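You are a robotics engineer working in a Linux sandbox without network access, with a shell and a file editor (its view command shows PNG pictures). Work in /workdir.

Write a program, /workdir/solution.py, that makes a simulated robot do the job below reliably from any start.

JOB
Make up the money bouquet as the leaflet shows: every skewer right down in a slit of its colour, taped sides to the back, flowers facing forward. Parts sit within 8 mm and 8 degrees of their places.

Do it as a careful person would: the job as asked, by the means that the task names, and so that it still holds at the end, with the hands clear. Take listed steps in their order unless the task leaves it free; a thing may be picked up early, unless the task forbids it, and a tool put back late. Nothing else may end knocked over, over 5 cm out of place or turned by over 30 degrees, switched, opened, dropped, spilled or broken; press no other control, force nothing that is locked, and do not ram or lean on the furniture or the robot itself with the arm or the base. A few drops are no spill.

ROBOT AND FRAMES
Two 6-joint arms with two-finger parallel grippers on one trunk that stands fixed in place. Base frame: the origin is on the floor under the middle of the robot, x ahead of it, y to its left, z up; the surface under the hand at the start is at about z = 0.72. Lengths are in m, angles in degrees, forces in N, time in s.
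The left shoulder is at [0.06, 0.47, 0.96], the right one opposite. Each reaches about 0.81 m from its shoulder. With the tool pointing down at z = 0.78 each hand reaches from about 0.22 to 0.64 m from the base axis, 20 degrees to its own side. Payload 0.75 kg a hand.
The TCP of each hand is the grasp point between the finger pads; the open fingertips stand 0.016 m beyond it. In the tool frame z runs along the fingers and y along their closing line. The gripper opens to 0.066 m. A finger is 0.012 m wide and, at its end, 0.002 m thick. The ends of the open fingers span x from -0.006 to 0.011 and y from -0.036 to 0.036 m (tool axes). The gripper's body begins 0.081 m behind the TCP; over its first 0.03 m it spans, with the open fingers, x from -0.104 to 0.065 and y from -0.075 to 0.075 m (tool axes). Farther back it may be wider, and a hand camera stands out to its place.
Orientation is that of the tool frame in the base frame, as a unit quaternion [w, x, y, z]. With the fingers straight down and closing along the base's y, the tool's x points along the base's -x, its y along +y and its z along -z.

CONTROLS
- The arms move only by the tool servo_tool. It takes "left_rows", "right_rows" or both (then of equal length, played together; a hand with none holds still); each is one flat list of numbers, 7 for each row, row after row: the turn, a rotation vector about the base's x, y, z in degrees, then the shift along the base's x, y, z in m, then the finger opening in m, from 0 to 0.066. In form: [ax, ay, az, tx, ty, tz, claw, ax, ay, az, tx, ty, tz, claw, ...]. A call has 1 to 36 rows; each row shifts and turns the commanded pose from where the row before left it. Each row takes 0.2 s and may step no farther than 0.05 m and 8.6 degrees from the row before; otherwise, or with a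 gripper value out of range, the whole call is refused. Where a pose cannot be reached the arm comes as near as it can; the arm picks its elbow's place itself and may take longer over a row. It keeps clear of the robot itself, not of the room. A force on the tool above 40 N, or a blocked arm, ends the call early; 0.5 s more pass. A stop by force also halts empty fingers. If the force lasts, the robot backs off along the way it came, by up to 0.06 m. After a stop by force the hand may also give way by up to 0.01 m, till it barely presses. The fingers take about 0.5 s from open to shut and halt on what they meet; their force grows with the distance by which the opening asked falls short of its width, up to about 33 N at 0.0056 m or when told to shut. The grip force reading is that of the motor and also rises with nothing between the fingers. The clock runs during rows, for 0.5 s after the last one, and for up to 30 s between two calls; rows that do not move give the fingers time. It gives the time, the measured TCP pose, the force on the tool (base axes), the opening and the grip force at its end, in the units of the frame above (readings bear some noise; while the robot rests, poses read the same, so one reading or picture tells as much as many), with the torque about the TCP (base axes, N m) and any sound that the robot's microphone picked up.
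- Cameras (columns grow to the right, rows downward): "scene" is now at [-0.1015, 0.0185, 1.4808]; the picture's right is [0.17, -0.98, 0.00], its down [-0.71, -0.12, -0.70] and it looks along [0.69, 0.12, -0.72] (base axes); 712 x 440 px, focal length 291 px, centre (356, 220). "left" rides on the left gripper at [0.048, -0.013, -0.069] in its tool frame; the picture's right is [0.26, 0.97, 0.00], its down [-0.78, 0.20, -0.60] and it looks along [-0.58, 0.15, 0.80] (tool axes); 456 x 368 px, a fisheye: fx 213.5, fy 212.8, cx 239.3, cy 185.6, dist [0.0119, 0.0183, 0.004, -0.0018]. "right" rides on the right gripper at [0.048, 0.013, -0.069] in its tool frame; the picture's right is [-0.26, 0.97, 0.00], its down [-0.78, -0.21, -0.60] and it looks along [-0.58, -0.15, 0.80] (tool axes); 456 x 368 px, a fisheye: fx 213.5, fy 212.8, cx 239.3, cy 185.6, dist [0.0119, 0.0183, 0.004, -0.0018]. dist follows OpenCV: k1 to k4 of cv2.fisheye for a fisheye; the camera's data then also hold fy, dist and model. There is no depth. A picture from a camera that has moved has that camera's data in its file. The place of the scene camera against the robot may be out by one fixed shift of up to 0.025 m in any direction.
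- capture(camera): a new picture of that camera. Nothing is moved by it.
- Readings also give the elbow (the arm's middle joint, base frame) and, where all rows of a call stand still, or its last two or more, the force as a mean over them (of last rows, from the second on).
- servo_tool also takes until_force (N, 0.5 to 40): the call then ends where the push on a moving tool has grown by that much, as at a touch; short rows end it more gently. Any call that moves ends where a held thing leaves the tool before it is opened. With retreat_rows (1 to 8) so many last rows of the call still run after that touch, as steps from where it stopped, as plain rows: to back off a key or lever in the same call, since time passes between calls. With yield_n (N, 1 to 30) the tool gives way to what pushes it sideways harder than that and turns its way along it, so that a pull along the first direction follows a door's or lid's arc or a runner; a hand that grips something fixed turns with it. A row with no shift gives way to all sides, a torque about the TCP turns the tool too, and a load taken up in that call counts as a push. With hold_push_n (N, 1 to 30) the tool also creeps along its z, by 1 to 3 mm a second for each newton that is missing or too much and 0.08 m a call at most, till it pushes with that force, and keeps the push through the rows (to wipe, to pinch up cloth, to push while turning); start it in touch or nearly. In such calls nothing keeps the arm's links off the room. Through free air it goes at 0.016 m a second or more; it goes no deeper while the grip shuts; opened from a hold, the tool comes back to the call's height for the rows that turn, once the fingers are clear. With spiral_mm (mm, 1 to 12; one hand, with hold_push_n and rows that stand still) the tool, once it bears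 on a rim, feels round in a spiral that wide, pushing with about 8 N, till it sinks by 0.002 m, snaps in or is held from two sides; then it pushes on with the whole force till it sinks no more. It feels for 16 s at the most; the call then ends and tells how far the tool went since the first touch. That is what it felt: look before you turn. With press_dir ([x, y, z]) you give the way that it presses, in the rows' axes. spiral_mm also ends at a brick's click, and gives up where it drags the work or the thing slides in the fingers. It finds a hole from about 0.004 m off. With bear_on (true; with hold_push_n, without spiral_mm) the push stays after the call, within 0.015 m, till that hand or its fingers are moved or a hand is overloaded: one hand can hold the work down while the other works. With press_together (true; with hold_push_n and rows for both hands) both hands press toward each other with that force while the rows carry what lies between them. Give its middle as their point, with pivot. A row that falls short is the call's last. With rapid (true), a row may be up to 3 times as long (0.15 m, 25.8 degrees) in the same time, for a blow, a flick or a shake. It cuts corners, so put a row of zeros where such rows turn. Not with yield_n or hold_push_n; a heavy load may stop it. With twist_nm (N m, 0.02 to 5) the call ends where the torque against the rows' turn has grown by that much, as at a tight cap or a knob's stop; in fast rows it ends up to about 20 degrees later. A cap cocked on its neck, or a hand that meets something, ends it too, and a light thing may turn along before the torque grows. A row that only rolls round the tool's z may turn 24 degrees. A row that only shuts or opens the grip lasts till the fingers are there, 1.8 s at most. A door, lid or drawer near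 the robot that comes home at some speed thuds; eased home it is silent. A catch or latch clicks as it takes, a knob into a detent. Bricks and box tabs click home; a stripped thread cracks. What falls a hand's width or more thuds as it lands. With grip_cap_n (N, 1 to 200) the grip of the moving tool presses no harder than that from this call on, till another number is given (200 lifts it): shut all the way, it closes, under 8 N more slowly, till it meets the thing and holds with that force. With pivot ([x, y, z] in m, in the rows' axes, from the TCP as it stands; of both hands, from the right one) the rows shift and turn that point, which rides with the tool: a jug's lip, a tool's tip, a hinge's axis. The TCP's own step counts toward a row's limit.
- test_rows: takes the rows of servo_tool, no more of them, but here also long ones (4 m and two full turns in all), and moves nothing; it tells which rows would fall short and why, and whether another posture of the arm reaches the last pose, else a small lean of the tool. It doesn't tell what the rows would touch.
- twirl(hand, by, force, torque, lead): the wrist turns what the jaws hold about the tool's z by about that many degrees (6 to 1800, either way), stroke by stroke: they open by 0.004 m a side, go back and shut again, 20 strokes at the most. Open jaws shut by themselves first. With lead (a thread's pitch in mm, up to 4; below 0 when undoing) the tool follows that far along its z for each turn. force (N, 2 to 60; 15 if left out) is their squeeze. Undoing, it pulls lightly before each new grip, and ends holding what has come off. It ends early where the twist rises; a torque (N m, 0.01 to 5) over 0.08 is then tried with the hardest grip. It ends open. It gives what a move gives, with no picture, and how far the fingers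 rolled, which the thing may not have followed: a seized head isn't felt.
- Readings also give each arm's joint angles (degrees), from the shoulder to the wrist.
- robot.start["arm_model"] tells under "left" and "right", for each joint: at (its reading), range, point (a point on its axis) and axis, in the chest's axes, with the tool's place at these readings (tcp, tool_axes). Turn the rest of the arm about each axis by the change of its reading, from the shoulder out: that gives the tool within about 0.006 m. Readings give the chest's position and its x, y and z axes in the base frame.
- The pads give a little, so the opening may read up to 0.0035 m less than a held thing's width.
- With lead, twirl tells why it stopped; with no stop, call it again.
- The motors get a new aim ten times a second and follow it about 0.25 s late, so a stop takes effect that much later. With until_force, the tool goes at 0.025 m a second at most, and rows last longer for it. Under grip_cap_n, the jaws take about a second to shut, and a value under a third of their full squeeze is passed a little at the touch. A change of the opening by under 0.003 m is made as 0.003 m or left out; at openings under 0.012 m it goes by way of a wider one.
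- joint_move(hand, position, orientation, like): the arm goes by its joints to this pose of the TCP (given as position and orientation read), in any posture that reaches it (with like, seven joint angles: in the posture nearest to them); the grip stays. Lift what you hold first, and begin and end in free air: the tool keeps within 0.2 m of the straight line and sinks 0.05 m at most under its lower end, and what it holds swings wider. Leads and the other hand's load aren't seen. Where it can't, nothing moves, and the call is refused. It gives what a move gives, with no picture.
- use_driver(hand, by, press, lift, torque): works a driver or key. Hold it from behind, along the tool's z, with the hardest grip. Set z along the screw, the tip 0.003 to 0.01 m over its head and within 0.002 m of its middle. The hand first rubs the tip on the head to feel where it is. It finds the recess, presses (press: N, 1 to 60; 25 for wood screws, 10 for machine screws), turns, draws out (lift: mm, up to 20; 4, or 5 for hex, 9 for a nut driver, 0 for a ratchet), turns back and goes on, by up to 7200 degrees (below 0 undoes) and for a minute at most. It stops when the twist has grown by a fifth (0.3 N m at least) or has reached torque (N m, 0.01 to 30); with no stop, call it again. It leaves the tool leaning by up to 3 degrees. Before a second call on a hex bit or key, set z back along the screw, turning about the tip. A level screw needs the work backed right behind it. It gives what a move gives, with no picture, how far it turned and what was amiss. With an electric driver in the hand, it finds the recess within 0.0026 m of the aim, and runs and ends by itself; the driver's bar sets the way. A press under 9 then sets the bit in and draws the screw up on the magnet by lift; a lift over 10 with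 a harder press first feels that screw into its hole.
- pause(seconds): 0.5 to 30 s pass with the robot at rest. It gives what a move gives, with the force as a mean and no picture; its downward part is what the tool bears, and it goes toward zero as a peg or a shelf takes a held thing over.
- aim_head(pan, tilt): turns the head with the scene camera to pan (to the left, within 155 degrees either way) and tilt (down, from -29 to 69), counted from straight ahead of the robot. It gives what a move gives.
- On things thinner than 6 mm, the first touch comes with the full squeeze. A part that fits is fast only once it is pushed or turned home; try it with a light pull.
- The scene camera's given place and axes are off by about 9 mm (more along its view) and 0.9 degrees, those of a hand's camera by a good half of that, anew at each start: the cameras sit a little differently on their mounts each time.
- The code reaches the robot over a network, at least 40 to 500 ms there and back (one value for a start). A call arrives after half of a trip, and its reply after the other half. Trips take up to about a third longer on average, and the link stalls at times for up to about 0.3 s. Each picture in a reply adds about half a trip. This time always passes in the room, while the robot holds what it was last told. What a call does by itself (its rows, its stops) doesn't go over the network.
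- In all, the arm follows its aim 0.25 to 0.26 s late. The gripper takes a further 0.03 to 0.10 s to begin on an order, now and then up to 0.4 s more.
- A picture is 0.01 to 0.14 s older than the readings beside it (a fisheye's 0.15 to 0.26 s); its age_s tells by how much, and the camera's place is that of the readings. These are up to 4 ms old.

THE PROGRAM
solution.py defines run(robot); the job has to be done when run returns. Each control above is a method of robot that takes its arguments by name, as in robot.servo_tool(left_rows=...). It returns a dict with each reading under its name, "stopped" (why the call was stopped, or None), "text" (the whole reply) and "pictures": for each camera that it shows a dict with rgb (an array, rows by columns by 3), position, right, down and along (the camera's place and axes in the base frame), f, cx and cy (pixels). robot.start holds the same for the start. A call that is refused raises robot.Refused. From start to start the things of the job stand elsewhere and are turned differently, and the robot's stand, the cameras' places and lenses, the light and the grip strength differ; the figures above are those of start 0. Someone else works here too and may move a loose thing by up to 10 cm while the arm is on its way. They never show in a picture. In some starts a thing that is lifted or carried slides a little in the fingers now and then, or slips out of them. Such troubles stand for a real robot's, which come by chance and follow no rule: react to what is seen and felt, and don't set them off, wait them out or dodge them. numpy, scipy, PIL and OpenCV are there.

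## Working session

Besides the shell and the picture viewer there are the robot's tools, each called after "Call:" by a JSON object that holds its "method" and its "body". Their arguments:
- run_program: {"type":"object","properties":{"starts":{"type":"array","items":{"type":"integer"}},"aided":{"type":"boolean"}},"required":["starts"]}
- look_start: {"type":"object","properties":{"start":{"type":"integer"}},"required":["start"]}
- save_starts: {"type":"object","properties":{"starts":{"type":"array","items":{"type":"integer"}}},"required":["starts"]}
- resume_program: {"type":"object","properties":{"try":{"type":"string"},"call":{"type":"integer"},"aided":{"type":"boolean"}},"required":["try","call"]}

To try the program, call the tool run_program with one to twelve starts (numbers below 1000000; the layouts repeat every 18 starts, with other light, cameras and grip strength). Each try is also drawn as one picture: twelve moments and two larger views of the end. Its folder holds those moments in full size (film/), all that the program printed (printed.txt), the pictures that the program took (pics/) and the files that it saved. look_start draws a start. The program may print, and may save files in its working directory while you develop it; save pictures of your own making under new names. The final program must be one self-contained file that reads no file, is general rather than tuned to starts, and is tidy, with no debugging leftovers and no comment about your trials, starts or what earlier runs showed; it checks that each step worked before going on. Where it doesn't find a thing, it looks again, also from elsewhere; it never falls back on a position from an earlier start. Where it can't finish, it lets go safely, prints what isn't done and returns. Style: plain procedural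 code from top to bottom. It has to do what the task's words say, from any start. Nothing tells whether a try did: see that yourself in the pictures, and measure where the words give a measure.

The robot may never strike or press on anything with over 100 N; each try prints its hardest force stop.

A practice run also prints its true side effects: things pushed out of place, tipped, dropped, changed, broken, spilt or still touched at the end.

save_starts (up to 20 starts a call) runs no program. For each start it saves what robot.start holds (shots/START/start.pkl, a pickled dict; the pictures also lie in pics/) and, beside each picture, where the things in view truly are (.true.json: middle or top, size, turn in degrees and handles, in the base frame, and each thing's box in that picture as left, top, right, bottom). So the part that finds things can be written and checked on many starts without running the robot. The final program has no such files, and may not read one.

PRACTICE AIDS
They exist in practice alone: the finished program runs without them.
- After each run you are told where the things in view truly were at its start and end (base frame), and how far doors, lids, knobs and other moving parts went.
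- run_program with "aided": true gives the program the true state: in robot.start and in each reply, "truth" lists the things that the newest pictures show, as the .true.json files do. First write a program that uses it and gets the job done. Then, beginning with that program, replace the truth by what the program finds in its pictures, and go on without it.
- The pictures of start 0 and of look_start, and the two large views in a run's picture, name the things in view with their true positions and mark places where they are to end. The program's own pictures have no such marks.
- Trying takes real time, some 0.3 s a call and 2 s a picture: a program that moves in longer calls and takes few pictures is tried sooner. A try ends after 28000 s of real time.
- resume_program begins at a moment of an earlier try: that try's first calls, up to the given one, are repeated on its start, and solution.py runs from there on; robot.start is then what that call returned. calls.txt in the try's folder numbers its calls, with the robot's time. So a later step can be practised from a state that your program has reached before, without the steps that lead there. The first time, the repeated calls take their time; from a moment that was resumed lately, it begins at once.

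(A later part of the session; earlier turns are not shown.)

```bash
cd /workdir && wc -l src/*.py dev/*.py && cat src/a_head.py src/b_move.py
```

```text
   212 src/a_head.py
   182 src/b_move.py
   157 src/c_plate.py
   216 src/d_room.py
   215 src/e_route.py
   147 src/f_look.py
   222 src/g_stick.py
   279 src/h_find.py
   226 src/i_handle.py
   106 src/j_job.py
     1 dev/cals.py
    33 dev/cam.py
   107 dev/dbg.py
     9 dev/dv.py
    22 dev/e1.py
    26 dev/e2.py
    28 dev/e3.py
     6 dev/ed.py
    16 dev/finds.py
    38 dev/kin.py
    85 dev/lib.py
    10 dev/lv.py
    19 dev/mont.py
    10 dev/mv.py
    12 dev/pv.py
     2 dev/st.py
     7 dev/state.py
     6 dev/stops.py
    10 dev/sv.py
    14 dev/sv2.py
    28 dev/t1.py
    15 dev/t10.py
    23 dev/t11.py
    26 dev/t2.py
    19 dev/t3.py
    58 dev/t4.py
    70 dev/t5.py
    23 dev/t6.py
    27 dev/t7.py
    24 dev/t8.py
    10 dev/t9.py
    11 dev/u1.py
     8 dev/u10.py
     6 dev/u11.py
     9 dev/u12.py
    14 dev/u2.py
    15 dev/u3.py
    10 dev/u4.py
    31 dev/u5.py
     6 dev/u6.py
     8 dev/u7.py
     6 dev/u8.py
    24 dev/u9.py
    16 dev/v1.py
    22 dev/v2.py
     9 dev/v3.py
    13 dev/v4.py
    18 dev/v5.py
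    14 dev/v6.py
    10 dev/v7.py
    24 dev/x1.py
    32 dev/x2.py
    24 dev/x3.py
    31 dev/x4.py
    18 dev/x5.py
     9 dev/x6.py
    14 dev/x7.py
    36 dev/x8.py
    19 dev/x9.py
    94 dev/xlib.py
     7 dev/y1.py
    12 dev/zoom.py
  3316 total
"""Make up the money bouquet: every skewer goes, face forward, into the slit of its colour."""
from itertools import product

import cv2
import numpy as np
from scipy import ndimage
from scipy.optimize import least_squares, linear_sum_assignment
from scipy.sparse.csgraph import dijkstra
from scipy.spatial import cKDTree
from scipy.spatial.distance import cdist
from scipy.spatial.transform import Rotation

HANDS = ('left', 'right')
SIDE = {'left': 1.0, 'right': -1.0}
OTHER = {'left': 'right', 'right': 'left'}
UP = np.array([0.0, 0.0, 1.0])
RANDOM = np.random.default_rng(1)

# Everything that is learnt while the program runs.
W = {}


class Trouble(Exception):
    """A step did not work out."""


# ---------------------------------------------------------------- geometry

def turn(axis, angle):
    """Rotation(s) by angle (radians) about x, y or z (axis 0, 1, 2)."""
    angle = np.asarray(angle, float)
    i, j = (axis + 1) % 3, (axis + 2) % 3
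    R = np.zeros(angle.shape + (3, 3))
    R[..., axis, axis] = 1
    R[..., i, i] = R[..., j, j] = np.cos(angle)
    R[..., j, i] = np.sin(angle)
    R[..., i, j] = -R[..., j, i]
    return R


def spin(axis, degrees):
    return turn(axis, np.radians(degrees))


def frame(R=np.eye(3), p=(0, 0, 0)):
    T = np.eye(4)
    T[:3, :3], T[:3, 3] = R, p
    return T


def inverse(T):
    return frame(T[:3, :3].T, -T[:3, :3].T @ T[:3, 3])


def apply(T, points):
    return np.asarray(points, float) @ T[:3, :3].T + T[:3, 3]


def shifted(T, step):
    return frame(T[:3, :3], T[:3, 3] + step)


def nudge(x):
    """The frame of a small motion: rotation vector, then shift."""
    return frame(cv2.Rodrigues(np.array(x[:3], float))[0], x[3:6])


def rotvec(R):
    return Rotation.from_matrix(R).as_rotvec()


def gap(A, B):
    """The small motion, in A's axes, that takes frame A to frame B."""
    D = inverse(A) @ B
    return np.r_[rotvec(D[:3, :3]), D[:3, 3]]


def unit(v):
    v = np.asarray(v, float)
    return v / (np.linalg.norm(v, axis=-1, keepdims=True) + 1e-12)


def norm(v):
    return np.linalg.norm(v, axis=-1)


# ---------------------------------------------------------------- arms

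UPPER_ARM, FOREARM, HAND_LENGTH = np.array([0.06, 0, 0.3]), 0.3, 0.1996
JOINT_LOW = np.radians([-170, -98, 20, -168, -100, -168])
JOINT_HIGH = np.radians([170, 64, 170, 168, 120, 168])
LEAST_BEND = np.radians(12)
LEVEL = np.array([[0, 0, 1.0], [0, 1, 0], [-1, 0, 0]])


def shoulder(hand):
    return np.array([0.06, 0.47 * SIDE[hand], 0.96])


def links(hand, q):
    """Tool rotation, TCP, wrist, elbow and the crook of the upper arm, for one or many postures."""
    q, s = np.asarray(q), SIDE[hand]
    upper = turn(2, -s * q[..., 0]) @ turn(1, q[..., 1])
    fore = upper @ turn(1, q[..., 2] - np.pi / 2)
    palm = fore @ turn(0, -s * q[..., 3]) @ turn(1, q[..., 4]) @ turn(0, -s * q[..., 5])
    elbow = shoulder(hand) + upper @ UPPER_ARM
    wrist = elbow + FOREARM * fore[..., 0]
    return palm @ LEVEL, wrist + HAND_LENGTH * palm[..., 0], wrist, elbow, elbow - UPPER_ARM[0] * upper[..., 0]


def forward(hand, q):
    return frame(*links(hand, q)[:2])


def solve(hand, T, bend):
    """The posture with the wrist bent this way (1 or -1) that gives a tool pose; None beyond the arm's length."""
    s, upper = SIDE[hand], norm(UPPER_ARM)
    palm = T[:3, :3] @ LEVEL.T
    w = T[:3, 3] - HAND_LENGTH * palm[:, 0] - shoulder(hand)
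    d = norm(w)
    if not 0.05 < d < upper + FOREARM - 1e-4:
        return None
    heading, rise = np.arctan2(w[1], w[0]), np.arctan2(w[2], np.hypot(w[0], w[1]))
    a = np.arccos((upper ** 2 + d * d - FOREARM ** 2) / (2 * upper * d))
    b = np.arccos((FOREARM ** 2 + d * d - upper ** 2) / (2 * FOREARM * d))
    q2 = np.pi / 2 - rise - a - np.arctan2(UPPER_ARM[0], UPPER_ARM[2])
    M = (turn(2, heading) @ turn(1, b - rise)).T @ palm
    return np.array([-s * heading, q2, b - rise + np.pi / 2 - q2, -s * np.arctan2(bend * M[1, 0], -bend * M[2, 0]),
                     bend * np.arccos(np.clip(M[0, 0], -1, 1)), -s * np.arctan2(bend * M[0, 1], bend * M[0, 2])])


def in_range(hand, q):
    """Whether postures lie well within the joints' ranges, with the wrist not straight."""
    motor = q - W['offset'][hand]
    return np.all((motor > JOINT_LOW) & (motor < JOINT_HIGH), -1) & (abs(motor[..., 4]) > LEAST_BEND)


def posture(hand, T, bend):
    """The posture for a tool pose, or None if the arm cannot take it."""
    q = solve(hand, T, bend)
    return q if q is not None and in_range(hand, q) and (q[4] - W['offset'][hand][4]) * bend > 0 else None


def aimed(heading, pitch, roll=0.0):
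    """Tool rotation: fingers towards heading, pitched down; at roll 0 the camera is under them."""
    return spin(2, heading) @ spin(1, pitch) @ spin(0, roll) @ LEVEL


def read_pose(reply, hand):
    w, x, y, z = reply[hand + '_orientation']
    return frame(Rotation.from_quat([x, y, z, w]).as_matrix(), reply[hand + '_position'])


def read_joints(reply, hand):
    """The motors' angles, refined with the more finely given TCP position."""
    q = np.radians(np.delete(reply[hand + '_joint angles'], 2))
    tcp = links(hand, np.vstack([q, q + 1e-5 * np.eye(6)]))[1]
    J = (tcp[1:] - tcp[0]).T / 1e-5
    return q + J.T @ np.linalg.solve(J @ J.T + 0.05 * np.eye(3), reply[hand + '_position'] - tcp[0])


# ---------------------------------------------------------------- cameras

def given_camera(pic):
    u, _, v = np.linalg.svd(np.array([pic['right'], pic['down'], pic['along']]).T)
    return frame(u @ v, pic['position'])


def lens_factor(pic, angle):
    k, a2 = pic['dist'], angle * angle
    return 1 + a2 * (k[0] + a2 * (k[1] + a2 * (k[2] + a2 * k[3])))


def project(pic, points, camera=None):
    """Pixels of points, seen from the picture's camera or from the given camera pose."""
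    camera = pic['camera'] if camera is None else camera
    P = (np.asarray(points, float) - camera[:3, 3]) @ camera[:3, :3]
    if pic.get('dist') is None:
        scale = 1 / np.maximum(P[..., 2], 1e-3)
    else:
        r = np.hypot(P[..., 0], P[..., 1]) + 1e-12
        angle = np.arctan2(r, P[..., 2])
        scale = angle * lens_factor(pic, np.minimum(angle, 1.6)) / r
    return np.stack([pic['cx'] + pic['f'] * scale * P[..., 0],
                     pic['cy'] + pic.get('fy', pic['f']) * scale * P[..., 1]], -1)


def rays(pic, pixels):
    """Unit directions, in the base frame, through pixels."""
    pixels = np.asarray(pixels, float)
    x, y = (pixels[..., 0] - pic['cx']) / pic['f'], (pixels[..., 1] - pic['cy']) / pic.get('fy', pic['f'])
    r = np.hypot(x, y) + 1e-12
    angle = np.arctan(r)
    if pic.get('dist') is not None:
        for _ in range(8):
            angle = r / lens_factor(pic, angle)
    return np.stack([np.sin(angle) * x / r, np.sin(angle) * y / r, np.cos(angle)], -1) @ pic['camera'][:3, :3].T


def on_level(pic, pixels, height):
    """Where the rays through pixels meet a level plane."""
    d, origin = rays(pic, pixels), pic['camera'][:3, 3]
    return origin + d * ((height - origin[2]) / np.minimum(d[..., 2], -1e-3))[..., None]


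def sample(image, pixels):
    """The image's values at pixels (any shape, ending in 2)."""
    flat = np.asarray(pixels, np.float32).reshape(-1, 2)
    count = len(flat)
    flat = np.resize(flat, (count // 1024 + 1, 1024, 2))
    values = cv2.remap(image, flat, None, cv2.INTER_LINEAR, borderMode=cv2.BORDER_CONSTANT)
    return values.reshape((-1,) + image.shape[2:])[:count].reshape(np.shape(pixels)[:-1] + image.shape[2:])


# ---------------------------------------------------------------- moving

JOINT_STIFFNESS = np.array([80, 80, 80, 50, 40, 40])


def take_reply(reply):
    W['reply'] = reply
    for hand in HANDS:
        W['motors'][hand] = read_joints(reply, hand)


def joints(hand):
    """The arm's true posture."""
    return W['motors'][hand] + W['offset'][hand]


def tool(hand):
    return forward(hand, joints(hand))


def command_for(hand, q, way):
    """The command that brings the arm to rest at posture q when its joints come from the given ways.

    The arm's weight bends the joints from their commands, and friction holds them back.
    """
    _, _, wrist, elbow, _ = links(hand, q)
    outward = turn(2, -SIDE[hand] * q[0])[:, 0]
    sag = np.array([0, (2.2 * wrist + 0.5 * elbow - 2.7 * shoulder(hand)) @ outward, 2.1 * (wrist - elbow) @ outward, 0, 0, 0])
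    friction = np.array([0.15, max(0.3, 0.75 * sag[1]), 0.5, 0.22, 0.25, 0.2])
    return q - W['offset'][hand] + np.radians(friction * way - sag) + W['trim'][hand]


def play(hand, commands, claw=None, rest=1, **options):
    """Run through joint commands as rows; False if the robot stopped or fell short."""
    claw = W['claw'][hand] if claw is None else claw
    poses = [forward(hand, q) for q in [W['command'][hand]] + list(commands)]
    rows = [[*np.degrees(rotvec(B[:3, :3] @ A[:3, :3].T)), *(B[:3, 3] - A[:3, 3]), claw] for A, B in zip(poses, poses[1:])]
    rows += [[0, 0, 0, 0, 0, 0, claw]] * rest
    W['claw'][hand] = claw
    for first in range(0, len(rows), 36):
        flat = [float(value) for row in rows[first:first + 36] for value in row]
        reply = W['robot'].servo_tool(**{hand + '_rows': flat}, **options)
        take_reply(reply)
        if reply['stopped'] or any('out of reach' in key for key in reply):
            W['command'][hand] = W['motors'][hand]
            by_joints(hand, joints(hand))
            return False
    if len(commands):
        W['command'][hand] = commands[-1]
    return True


def by_joints(hand, q):
    """Go by the joints to a nearby posture. Unlike rows, this passes a straight wrist and sets the command afresh."""
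    W['trim'][hand], W['way'][hand] = np.zeros(6), np.zeros(6)
    command = command_for(hand, q, 0)
    T = forward(hand, command)
    try:
        take_reply(W['robot'].joint_move(hand=hand, position=T[:3, 3].tolist(),
                                         orientation=np.roll(Rotation.from_matrix(T[:3, :3]).as_quat(), 1).tolist(),
                                         like=np.degrees(np.insert(command, 2, 0)).tolist()))
    except W['robot'].Refused:
        return False
    W['command'][hand] = W['motors'][hand] if W['reply']['stopped'] else command
    return not W['reply']['stopped']


def divide(hand, path, step):
    """Postures along a path, so close together that the tool goes no farther than step from one to the next."""
    out = [path[0]]
    for a, b in zip(path, path[1:]):
        R, tcp = links(hand, np.linspace(a, b, 9))[:2]
        angle = norm(rotvec(R[1:] @ R[:-1].transpose(0, 2, 1))).max() * 8
        count = int(max(norm(np.diff(tcp, axis=0)).max() * 8 / step, angle / (step * 3), abs(b - a).max() / (step * 4))) + 1
        out += list(np.linspace(a, b, count + 1)[1:])
    return out


def lead_for(hand, q, force):
    """By how much the soft joints' commands must lead for the TCP to exert this force."""
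    tcp = links(hand, np.vstack([q, q + 1e-5 * np.eye(6)]))[1]
    return (tcp[1:] - tcp[0]) @ force / 1e-5 / JOINT_STIFFNESS


def follow(hand, path, step=0.03, learn=0.7, force=np.zeros(3), **options):
    """Move from the present posture through the postures of path, allowing for friction and sag."""
    before = joints(hand)
    path, way, commands = divide(hand, [before] + list(path), step), W['way'][hand], []
    for a, b in zip(path, path[1:]):
        way = np.where(abs(b - a) > 2e-4, np.sign(b - a), way)
        commands.append(command_for(hand, b, way) + lead_for(hand, b, force))
    if not play(hand, divide(hand, [W['command'][hand]] + commands, 0.042)[1:], **options):
        return False
    W['way'][hand] = way
    W['trim'][hand] = np.clip(W['trim'][hand] + learn * (path[-1] - joints(hand)), -0.035, 0.035)
    return True


def straight(hand, q, T):
    """Postures that take the tool from posture q in a straight line to T; None if some are out of reach."""
    start = forward(hand, q)
    d = gap(start, T)
    count = int(max(norm(d[3:]) / 0.01, norm(d[:3]) / 0.06)) + 1
    path = [posture(hand, start @ nudge(d * (k + 1) / count), np.sign(q[4])) for k in range(count)]
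    if any(p is None for p in path) or abs(np.diff([q] + path, axis=0)).max() > 0.6:
        return None
    return path


def glide(hand, T, step=0.012, **options):
    path = straight(hand, joints(hand), T)
    if path is None:
        raise Trouble('out of reach')
    return follow(hand, path, step, **options)


def creep(hand, step, point=(0, 0, 0), twist=(0, 0, 0)):
    """Shift the command by a small step and turn it about a point of the tool, both in the base's axes."""
    old = W['command'][hand]
    C = forward(hand, old)
    R = nudge([*twist, 0, 0, 0])[:3, :3] @ C[:3, :3]
    new = solve(hand, frame(R, apply(C, point) + step - R @ point), np.sign(old[4]))
    if new is None or abs(new - old).max() > 0.5:
        raise Trouble('out of reach')
    if not play(hand, divide(hand, [old, new], 0.004)[1:], rest=0):
        raise Trouble('the hand met something')
    W['trim'][hand] = np.clip(W['trim'][hand] + new - command_for(hand, joints(hand), W['way'][hand]), -0.02, 0.02)


def home_in(hand, T, heading, distances, point=(0, 0, 0), within=0.001):
    """Bring a point of the tool to its place in pose T by way of stops at these distances before it; gives the miss.

    The joints' friction stays the same as long as they keep going one way, so each step can correct the last.
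    """
    for stop in (*distances, 0, 0, 0, 0):
        miss = apply(T, point) - stop * heading - apply(tool(hand), point)
        along = miss @ heading
        if not stop and norm(miss - along * heading) < within and along < 1.5 * within:
            break
        creep(hand, 0.8 * (miss - along * heading) + 0.9 * max(along, 0.3 * along) * heading, point,
              rotvec(T[:3, :3] @ tool(hand)[:3, :3].T) * (0.7 if stop > 0.005 else 0))
    return apply(tool(hand), point) - apply(T, point)


def grip(hand, opening, **options):
    """Set the fingers; gives the opening that they come to."""
    play(hand, [], opening, rest=3, **options)
    return W['reply'][hand + '_opening']


def unhidden(pic, hand, claw):
    """A mask of the picture that leaves out the hand's own fingers."""
    mask, balls, camera = np.ones(pic['image'].shape[:2], np.float32), hand_balls(hand, claw)[:42], camera_in_tool(hand)
    for centre, radius in zip(project(pic, balls[:, :3], camera), pic['f'] * balls[:, 3] / norm(balls[:, :3] - camera[:3, 3])):
        cv2.circle(mask, (int(centre[0]), int(centre[1])), int(radius * 1.15), 0, -1)
    return mask


def picture(name):
    """A new picture, with its camera's best known pose."""
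    pic = dict(W['robot'].capture(camera=name)['pictures'][name])
    pic['image'], pic['name'] = np.asarray(pic['rgb'], np.float32), name
    if name in HANDS:
        pic['motors'] = W['motors'][name]
        pic['camera'] = tool(name) @ camera_in_tool(name)
        pic['open'] = unhidden(pic, name, W['reply'][name + '_opening'])
    else:
        pic['camera'], pic['open'] = given_camera(pic), np.ones(pic['image'].shape[:2], np.float32)
    return pic


def wake(robot):
    """Set up what is known from the first readings."""
    W.update(robot=robot, views=[], parts=[], racks=[], motors={}, whites={hand: [] for hand in HANDS})
    take_reply(robot.start)
    W['claw'] = {hand: 0.066 for hand in HANDS}
    for key in ('offset', 'mount_error', 'trim', 'way'):
        W[key] = {hand: np.zeros(6) for hand in HANDS}
    W['command'] = {hand: command_for(hand, joints(hand), 0) for hand in HANDS}
    W['mount'] = {hand: inverse(tool(hand)) @ given_camera(robot.start['pictures'][hand]) for hand in HANDS}
```

```bash
cd /workdir && cat src/d_room.py src/e_route.py
```

```text
# ---------------------------------------------------------------- what stands in the way

# A part's frame has its origin at the skewer's point, z up the skewer and x towards the taped side.
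# Each kind: its slit's colour, then length, start of the body, the body's width and its thickness.
KINDS = {'note': ('pink', 0.246, 0.094, 0.065, 0.004), 'wafers': ('yellow', 0.189, 0.092, 0.05, 0.015),
         'crackers': ('green', 0.167, 0.094, 0.05, 0.015), 'sweet': ('purple', 0.185, 0.094, 0.036, 0.015),
         'owl': ('black', 0.145, 0.062, 0.031, 0.004), 'greeting': ('blue', 0.132, 0.074, 0.058, 0.004),
         'red daisy': ('red', 0.12, 0.08, 0.04, 0.016), 'orange daisy': ('orange', 0.12, 0.08, 0.04, 0.016)}
STICK_HALF = np.array([0.0012, 0.003])
SLIT_DEPTH, RACK_DEPTH = 0.033, 0.029
TABLE_DROP, RACK_DROP = 0.078, 0.044
WRAP_RIM = np.array([(160, 0, 204), (152, 41, 194), (143, 83, 179), (138, 138, 174), (129, 168, 168), (105, 182, 137),
                     (81, 196, 107), (66, 208, 92), (50, 192, 79), (22, 167, 56), (0, 161, 50), (-19, 147, 46),
                     (-34, 125, 37), (-47, 82, 20), (-57, 50, 16), (-59, 0, 12)]) / 1000


def wrap_points():
    """The wrap's paper, which runs from the plate's edge out to its rim."""
    rim = np.array([np.interp(np.linspace(0, 15, 91), range(16), column) for column in WRAP_RIM.T]).T
    way = unit(rim * (1, 0.75, 0))
    edge = way / (((way[:, :1] / 0.042) ** 4 + (way[:, 1:2] / 0.057) ** 4) ** 0.25) + (0.004, 0, 0)
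    half = np.concatenate([np.linspace(a, b, int(norm(b - a) / 0.005) + 2) for a, b in zip(edge, rim)])
    return np.vstack([half, half * (1, -1, 1)])


WRAP = cKDTree(wrap_points())


def box(T, low, high):
    return T @ frame(p=np.add(low, high) / 2), np.subtract(high, low) / 2


def part_boxes(kind, T):
    _, length, body, width, thickness = KINDS[kind]
    return [box(T, (*-STICK_HALF, 0), (*STICK_HALF, body)),
            box(T, (STICK_HALF[0] - thickness, -width / 2, body), (STICK_HALF[0], width / 2, length))]


def part_balls(kind, T):
    """Balls (x, y, z, radius) that fill a part."""
    _, length, body, width, thickness = KINDS[kind]
    r = thickness / 2 + 0.002
    balls = [(0, 0, z, 0.003) for z in np.arange(0.003, body, 0.014)]
    balls += [(STICK_HALF[0] - thickness / 2, y, z, r) for y in np.linspace(r - width / 2, width / 2 - r, int(width / 0.02) + 2)
              for z in np.linspace(body + r, length - r, int((length - body) / 0.02) + 2)]
    return np.c_[apply(T, np.array(balls)[:, :3]), np.array(balls)[:, 3]]


def hand_balls(hand, claw):
    """Balls that fill the gripper, in the tool's frame."""
    balls = []
    for z, low, high, r in ((15, -3, 10, 2.2), (8, -5.5, 11.5, 3.4), (0, -8, 13, 4.8), (-10, -12.5, 16, 7),
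                            (-21, -17, 19, 9), (-33, -23, 23, 12), (-49, -29, 32, 16), (-68, -24, 24, 16)):
        balls += [(x, side * (claw * 500 + r), z, r) for side in (-1, 1)
                  for x in np.linspace(low + r, high - r, 3 if z > -30 else 2)]
    balls += [(x, y, -88, 15) for x in (-9, 9) for y in np.linspace(-63, 63, 6)]
    balls += [(54, -13 * SIDE[hand], -80, 16), (34, -13 * SIDE[hand], -86, 11), (-55, 0, -122, 15), (0, 0, -122, 37),
              (0, 0, -158, 37)] + [(x, y, -117, 20) for x in (-84, -103) for y in (-6, 6)]
    return np.array(balls) / 1000


def arm_balls(hand, q, claw, load=None):
    """Centres and radii of the balls that fill an arm, and what it holds, at each of some postures."""
    R, tcp, wrist, elbow, crook = links(hand, np.atleast_2d(q))
    balls = hand_balls(hand, claw) if load is None else np.vstack([hand_balls(hand, claw), load])
    arm = [wrist + (elbow - wrist) * t for t in np.linspace(0, 1, 7)]
    arm += [crook + (shoulder(hand) - crook) * t for t in (0, 0.2, 0.4)]
    centres = np.concatenate([np.stack(arm, 1), balls[:, :3] @ R.transpose(0, 2, 1) + tcp[:, None]], 1)
    return centres, np.r_[0.045, np.full(5, 0.042), np.full(4, 0.05), balls[:, 3]]


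def add_part(kind, pose, sunk):
    W['parts'].append({'kind': kind, 'pose': pose, 'sunk': sunk, 'hand': None, 'slit': None, 'tried': []})


def forget(part):
    W['parts'] = [other for other in W['parts'] if other is not part]


def held(hand):
    return next((part for part in W['parts'] if part['hand'] == hand), None)


def pose_of(part):
    return tool(part['hand']) @ part['hold'] if part['hand'] else part['pose']


def load_of(hand):
    part = held(hand)
    return part and part_balls(part['kind'], part['hold'])


def furniture():
    """Boxes for the robot's deck and posts, the table, the foot in its cradle, and all that is behind and beside."""
    plate, base = W['plate'], np.eye(4)
    boxes = [box(base, (-1, -1, 0), (0.17, 1, 0.83)), box(base, (-0.3, -0.15, 0), (0.03, 0.15, 1.7)),
             box(plate, (-1, -2, -1), (1, 2, -TABLE_DROP)), box(plate, (-0.04, -0.06, -0.1), (0.048, 0.06, 0)),
             box(plate, (-0.07, -0.094, -0.1), (0.07, 0.094, -0.02)), box(plate, (0.245, -0.26, -0.1), (1, 2, 0.42))]
    boxes += [box(frame(p=shoulder(hand)), (-0.06, -0.06, -0.2), (0.06, 0.06, 0)) for hand in HANDS]
    return boxes + W['racks']


def surroundings(hand=None, without=None, extra=()):
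    """The obstacles: the furniture, the parts but for one and, for a hand, the other arm with what it holds."""
    boxes = furniture() + list(extra)
    for part in W['parts']:
        if part is not without and (not part['hand'] or hand and part['hand'] != hand):
            boxes += part_boxes(part['kind'], pose_of(part))
    return obstacles(boxes, hand and arm_balls(OTHER[hand], joints(OTHER[hand]), W['reply'][OTHER[hand] + '_opening']), True)


def obstacles(boxes, arm=None, wrap=False):
    frames = np.array([inverse(T)[:3] for T, _ in boxes]).transpose(1, 0, 2).reshape(-1, 4)
    return np.float32(frames.T), np.float32([half for _, half in boxes]).T.ravel(), arm, wrap


def distance(points, scene):
    """How far points are from the nearest obstacle (at least as far as 0.1 m is told as 0.1 m)."""
    frames, halves, arm, wrap = scene
    flat = np.float32(points).reshape(-1, 3)
    outside = np.maximum(abs(flat @ frames[:3] + frames[3]) - halves, 0) ** 2
    d = np.minimum(np.sqrt(outside.reshape(len(flat), 3, -1).sum(1).min(1)), 0.1)
    if wrap:
        d = np.minimum(d, WRAP.query(apply(inverse(W['plate']), flat), distance_upper_bound=0.075)[0])
    if arm is not None:
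        d = np.minimum(d, (cdist(flat, arm[0][0]) - arm[1]).min(1))
    return d.reshape(np.shape(points)[:-1])


def clearance(hand, q, scene, claw, load=None):
    centres, radii = arm_balls(hand, q, claw, load)
    return (distance(centres, scene) - radii).min(1)


def hand_clearance(hand, poses, scene, claw):
    balls = hand_balls(hand, claw)
    return (distance(np.array([apply(T, balls[:, :3]) for T in poses]), scene) - balls[:, 3]).min()


# ---------------------------------------------------------------- finding a way

JOINT_REACH = np.array([0.55, 0.55, 0.45, 0.18, 0.25, 0.12])


def find_path(hand, goal, margin, slope):
    """Postures that lead to the goal, gaining a margin from all obstacles at this slope; None if no way is found."""
    start, scene, claw, load = joints(hand), surroundings(hand), W['reply'][hand + '_opening'], load_of(hand)
    at_ends = clearance(hand, [start, goal], scene, claw, load)

    def free(q):
        room = np.minimum(*[c + slope * np.maximum(norm((q - end) * JOINT_REACH) - 0.01, 0) - 0.002
                            for c, end in zip(at_ends, (start, goal))])
        return clearance(hand, q, scene, claw, load) > np.minimum(room, margin)

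    def passable(a, b):
        q = np.linspace(a, b, int(norm((b - a) * JOINT_REACH) / 0.012) + 3)
        return free(q[2::5]).all() and free(q).all()

    nodes = [start, goal]
    for q in (start, goal):
        T = forward(hand, q)
        for step in (0.06 * UP, 0.15 * UP, -0.06 * T[:3, 2], (-0.06, 0, 0.03), (-0.1, 0, 0.12), 0.1 * (UP - T[:3, 2])):
            nodes.append(posture(hand, shifted(T, step), np.sign(q[4])))
    nodes, known = [q for q in nodes if q is not None], {}
    for spread in (0.12, 0.25, 0.4, 0.6):
        extra = start + (goal - start) * RANDOM.random((120, 1)) + RANDOM.normal(size=(120, 6)) * spread * (1, 1, 1, 1.5, 1.5, 1.5)
        extra = extra[in_range(hand, extra) & (links(hand, extra)[1][:, 0] > 0.15)]
        nodes += list(extra[free(extra)][:45]) if len(extra) else []
        Q = np.array(nodes)
        cost = norm((Q[:, None] - Q) * JOINT_REACH) + 0.03
        for (i, j), good in known.items():
            cost[i, j] = cost[j, i] = cost[i, j] * good
        for _ in range(120):
            before = dijkstra(cost, indices=1, return_predecessors=True)[1]
            if before[0] < 0:
                break
            way = [0]
            while way[-1] != 1:
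                way.append(before[way[-1]])
            for i, j in zip(way, way[1:]):
                if (i, j) not in known:
                    known[i, j] = passable(Q[i], Q[j])
                if not known[i, j]:
                    cost[i, j] = cost[j, i] = 0
                    break
            else:
                return list(Q[way])
    return None


def run_path(hand, path):
    """Follow a path by rows, but go by the joints where the wrist is nearly straight."""
    stops = []
    for a, b in zip(path, path[1:]):
        bend_a, bend_b = a[4] - W['offset'][hand][4], b[4] - W['offset'][hand][4]
        if bend_a * bend_b < 0 or abs(bend_a) < 0.7 * LEAST_BEND:
            enter, leave = (np.array([-1, 1]) * np.sign(bend_b) * LEAST_BEND - bend_a) / (bend_b - bend_a)
            if not follow(hand, stops + [a + (b - a) * max(enter, 0)], learn=0):
                return False
            for share in np.linspace(max(enter, 0), leave, int(abs(b - a).max() * (leave - max(enter, 0)) / 0.8) + 2)[1:]:
                if not by_joints(hand, a + (b - a) * share):
                    return False
            stops = []
        stops += [b, b]
    return follow(hand, stops[:-1])


def travel(hand, goal):
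    """Take the arm to a posture round the obstacles."""
    for margin, slope in ((0.032, 0.35), (0.025, 0.2), (0.015, 0.2), (0.012, 0.1))[0 if held(hand) else 1:]:
        path = find_path(hand, goal, margin, slope)
        if path and run_path(hand, path) and abs(joints(hand) - goal).max() < 0.1:
            return
    raise Trouble('no free way for the %s arm' % hand)


# ---------------------------------------------------------------- choosing grasps

def grasps(kind):
    """Ways to take a part: the tool's pose in the part's frame, the opening to come with, and a style.

    'front' and 'edge' pinch the skewer's edges, 'face' pinches the body's faces.
    """
    _, length, body, width, thickness = KINDS[kind]
    found, own_body = [], obstacles(part_boxes(kind, np.eye(4))[1:])
    for height in np.arange(body - 0.012, 0.015, -0.005):
        for heading, pitch, roll in product((0, 180), range(-60, 61, 10), (0, 180)):
            style = 'front' if heading == roll == 0 and pitch >= 10 and height > 0.04 else 'edge'
            if style == 'edge' and (pitch % 20 or round((body - 0.012 - height) / 0.005) % 2):
                continue
            G = frame(aimed(heading, pitch, roll), (0, 0, height)) @ frame(p=(0, 0, -0.005))
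            if hand_clearance('left', [G], own_body, 0.006) > 0.003:
                found.append({'G': G, 'claw': 0.022, 'style': style, 'height': height})
    for height in np.linspace(length - 0.02, body + 0.02, int((length - body) / 0.045) + 1):
        for angle, roll in product(range(-30, 211, 15), (0, 180)):
            R = aimed(90, angle, roll)
            if abs(R[2, 2]) < 0.75 or height > length - 0.04:
                spot = STICK_HALF[0] - thickness / 2, -R[1, 2] * max(width / 2 - 0.02, 0), height
                found.append({'G': frame(R, spot) @ frame(p=(0, 0, -0.005)), 'claw': thickness + 0.022, 'style': 'face',
                              'height': height})
    return found


def tip_grasps(kind):
    """Ways to pinch, with the very fingertips, a skewer that lies flat on something."""
    found = []
    for height, heading, pitch, roll in product(np.arange(0.015, KINDS[kind][2] - 0.02, 0.012), (0, 180), range(-40, 41, 10), (0, 180)):
        R = aimed(heading, pitch, roll)
        corner = max([(x, 0, 0.016) for x in (-0.003, 0.01)], key=lambda end: (R @ end)[0] * np.sign(R[0, 2]))
        G = frame(R, np.array([STICK_HALF[0] * np.sign(R[0, 2]), 0, height]) - R @ corner)
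        found.append({'G': G, 'claw': 0.022, 'style': 'tips', 'height': height})
    return found


def backed(T, by):
    return T @ frame(p=(0, 0, -by))


def raised(T, by):
    return T @ frame(p=(0, 0, by))


def strain(hand, q):
    """How awkward a posture is: near the end of a joint's range, stretched, or with a nearly straight wrist."""
    motor = q - W['offset'][hand]
    slack = np.r_[motor - JOINT_LOW, JOINT_HIGH - motor, abs(motor[4]) - LEAST_BEND]
    return np.maximum(0.2 - slack, 0).sum() * 3 + max(0.8 - q[2], 0)


def manage(hand, poses, scene, claw, least):
    """The arm's best way through some tool poses: a cost and the first posture, or None."""
    ways = []
    for bend in (1, -1):
        path = []
        for T in poses:
            path.append(posture(hand, T, bend))
            if path[-1] is None:
                break
        if path[-1] is not None and abs(np.diff(path, axis=0)).max(initial=0) < 1:
            room = clearance(hand, path, scene, claw).min()
            if room > least:
                ways.append((max(strain(hand, q) for q in path) + 0.002 / (room - least + 0.002), path[0]))
    return min(ways, key=first, default=None)


def first(entry):
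    return entry[0]


def slit_frame(slit):
    _, x, y, back, left = SLITS[slit]
    return W['plate'] @ frame(spin(1, back) @ spin(0, -left), (x / 1000, y / 1000, 0))


def before_slit(slit):
    """Where a part waits before it goes to its slit."""
    return shifted(raised(slit_frame(slit), 0.03), W['plate'][:3, 0] * -0.02)


def loose(kind, grasp):
    """The opening at which the fingers just let go."""
    return 0.014 if grasp['style'] != 'face' else KINDS[kind][4] + 0.009


def way_in(part, slit, hand, grasp, scene):
    """Cost, waiting posture and the depth to which this grasp can put the part into the slit; or None."""
    S, G, claw = slit_frame(slit), grasp['G'], loose(part['kind'], grasp)
    room = -0.001 if grasp.get('real') else 0.002
    for depth in (0.035, 0.031, 0.027, 0.023, 0.019):
        low = raised(S, -depth) @ G
        if hand_clearance(hand, [low, backed(low, 0.02)], scene, claw) > room:
            way = manage(hand, [before_slit(slit) @ G, S @ G, low, backed(low, 0.05)], scene, claw, room - 0.0005)
            return way and (way[0] + 50 * (0.035 - depth) + 7 * grasp['height'] + 2 * (grasp['style'] == 'tips'), way[1], depth)
    return None


def ways_in(part, slit):
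    scene, ways = surroundings(without=part), []
    for hand, grasp in product(HANDS, W['grasps'][part['kind']]):
        way = way_in(part, slit, hand, grasp, scene)
        if way:
            ways.append((way[0], hand, grasp))
    return sorted(ways, key=first)


def first_move(part):
    """The move once a part is taken: down its own slit, out of the rack along the skewer, else straight up."""
    if part['slit'] is not None:
        return part['pose'][:3, 2] * (part['sunk'] - SLIT_DEPTH - 0.002)
    return part['pose'][:3, 2] * (part['sunk'] + 0.018) if part['sunk'] else UP * 0.045


def way_to(part, hand, grasp, scene):
    """Cost and first posture of coming up to a standing or lying part by a grasp; or None."""
    T = shifted(part['pose'] @ grasp['G'], UP * 0.007 * (grasp['style'] == 'tips'))
    if hand_clearance(hand, [T, backed(T, 0.025)], scene, grasp['claw']) < 0.001:
        return None
    return manage(hand, [backed(T, 0.055), backed(T, 0.025), T, shifted(T, first_move(part))], scene, grasp['claw'], 0.001)


def ways_to(part):
    scene, ways = surroundings(without=part), []
    for hand, grasp in product(HANDS, W['grasps'][part['kind']] + ([] if part['sunk'] else tip_grasps(part['kind']))):
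        way = way_to(part, hand, grasp, scene)
        if way:
            failed = sum(gap_between(grasp, tried) < 0.02 for tried in part['tried'])
            ways.append((way[0] + 0.5 * failed + (grasp['style'] == 'tips') * (2 - abs(grasp['G'][0, 2])), hand, grasp))
    return sorted(ways, key=first)


def gap_between(a, b):
    return norm(gap(a['G'], b['G']) * np.repeat([0.04, 1], 3))


def hands_apart(giver, gives, takes):
    """The least gap between the hands while one grasp gives way to another."""
    gaps = []
    for out, come in ((0, 0), (0, 0.03), (0, 0.06), (0.03, 0), (0.06, 0)):
        a, b = hand_balls(giver, gives['claw']), hand_balls(OTHER[giver], takes['claw'])
        d = cdist(apply(backed(gives['G'], out), a[:, :3]), apply(backed(takes['G'], come), b[:, :3]))
        gaps.append((d - a[:, 3:] - b[:, 3]).min())
    return min(gaps)


def meeting(part, giver, gives, takes, tries=250):
    """A place over the table to pass a part on: a cost, the part's pose, the giver's and the taker's posture."""
    taker, scene, best = OTHER[giver], surroundings(without=part), None
    balls, middle = part_balls(part['kind'], np.eye(4)), frame(p=(0, 0, -KINDS[part['kind']][1] / 2))
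    for attempt in range(tries):
        if best and attempt % 2:
            H = best[1] @ nudge(RANDOM.normal(size=6) * np.repeat([0.15, 0.015], 3))
        else:
            hand, G = (giver, gives['G']) if attempt % 4 else (taker, takes['G'])
            R = aimed(-SIDE[hand] * RANDOM.uniform(0, 90), RANDOM.uniform(-10, 80), RANDOM.uniform(-180, 180)) @ G[:3, :3].T
            H = frame(R, RANDOM.uniform((0.27, -0.15, 0.87), (0.5, 0.15, 1.08))) @ middle
        give, take = H @ gives['G'], H @ takes['G']
        a = manage(giver, [give, backed(give, 0.06)], scene, gives['claw'], 0.02)
        b = a and manage(taker, [backed(take, 0.06), take], scene, takes['claw'], 0.02)
        if not b or (distance(apply(H, balls[:, :3]), scene) - balls[:, 3]).min() < 0.025:
            continue
        centre = apply(inverse(W['plate']) @ H, -middle[:3, 3])
        cost = a[0] + b[0] + 3 * max(centre[2] - 0.1, 0) + 5 * max(-0.13 - centre[0], 0) + 0.2 * (1 - H[2, 2])
        if best is None or cost < best[0]:
            arms = [arm_balls(hand, q, 0.04) for hand, q in ((giver, a[1]), (taker, posture(taker, take, np.sign(b[1][4]))))]
            gaps = cdist(arms[0][0][0], arms[1][0][0]) - arms[0][1][:, None] - arms[1][1]
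            if min(gaps[:10].min(), gaps[:, :10].min()) > 0.03:
                best = cost, H, a[1], b[1]
    return best


PASS_COST = 0.8


def onward(part, slit, hand, grasp, ins, twice):
    """The cheapest way from a grasp into the slit: its cost, and the grasps by which the part is passed on."""
    way = way_in(part, slit, hand, grasp, surroundings(without=part))
    options = [(way[0], [])] if way else []
    for cost, takes in [(cost, takes) for cost, h, takes in ins if h != hand][:20]:
        apart = hands_apart(hand, grasp, takes)
        if apart > 0.007:
            options.append((cost + PASS_COST + 0.002 / apart, [takes]))
    own = [(cost, takes) for cost, h, takes in ins if h == hand][:4]
    if twice and own and min(options, key=first, default=[9])[0] > own[0][0] + 2 * PASS_COST:
        for between in W['grasps'][part['kind']][::3]:
            there = hands_apart(hand, grasp, between)
            for cost, takes in own if there > 0.01 else ():
                back = hands_apart(OTHER[hand], between, takes)
                if back > 0.01:
                    options.append((cost + 2 * PASS_COST + 0.004 / there + 0.004 / back, [between, takes]))
    return sorted(options, key=first)


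def workable(part, hand, chain):
    """Whether there is a place for each passing on in a chain of grasps."""
    for gives, takes in zip(chain, chain[1:]):
        if not meeting(part, hand, gives, takes, 100):
            return False
        hand = OTHER[hand]
    return True


def best_pick(part, slit, ins):
    """The cost, hand and grasp with which to pick a part up for a slit; or None."""
    outs, options = ways_to(part), []
    for twice, count in ((False, 60), (True, 3)):
        for hand in HANDS:
            for cost, _, grasp in [way for way in outs if way[1] == hand][:count]:
                options += [(cost + more, hand, [grasp] + chain) for more, chain in onward(part, slit, hand, grasp, ins, twice)[:3]]
    return next(((cost, hand, chain) for cost, hand, chain in sorted(options, key=first)[:15] if workable(part, hand, chain)), None)
```

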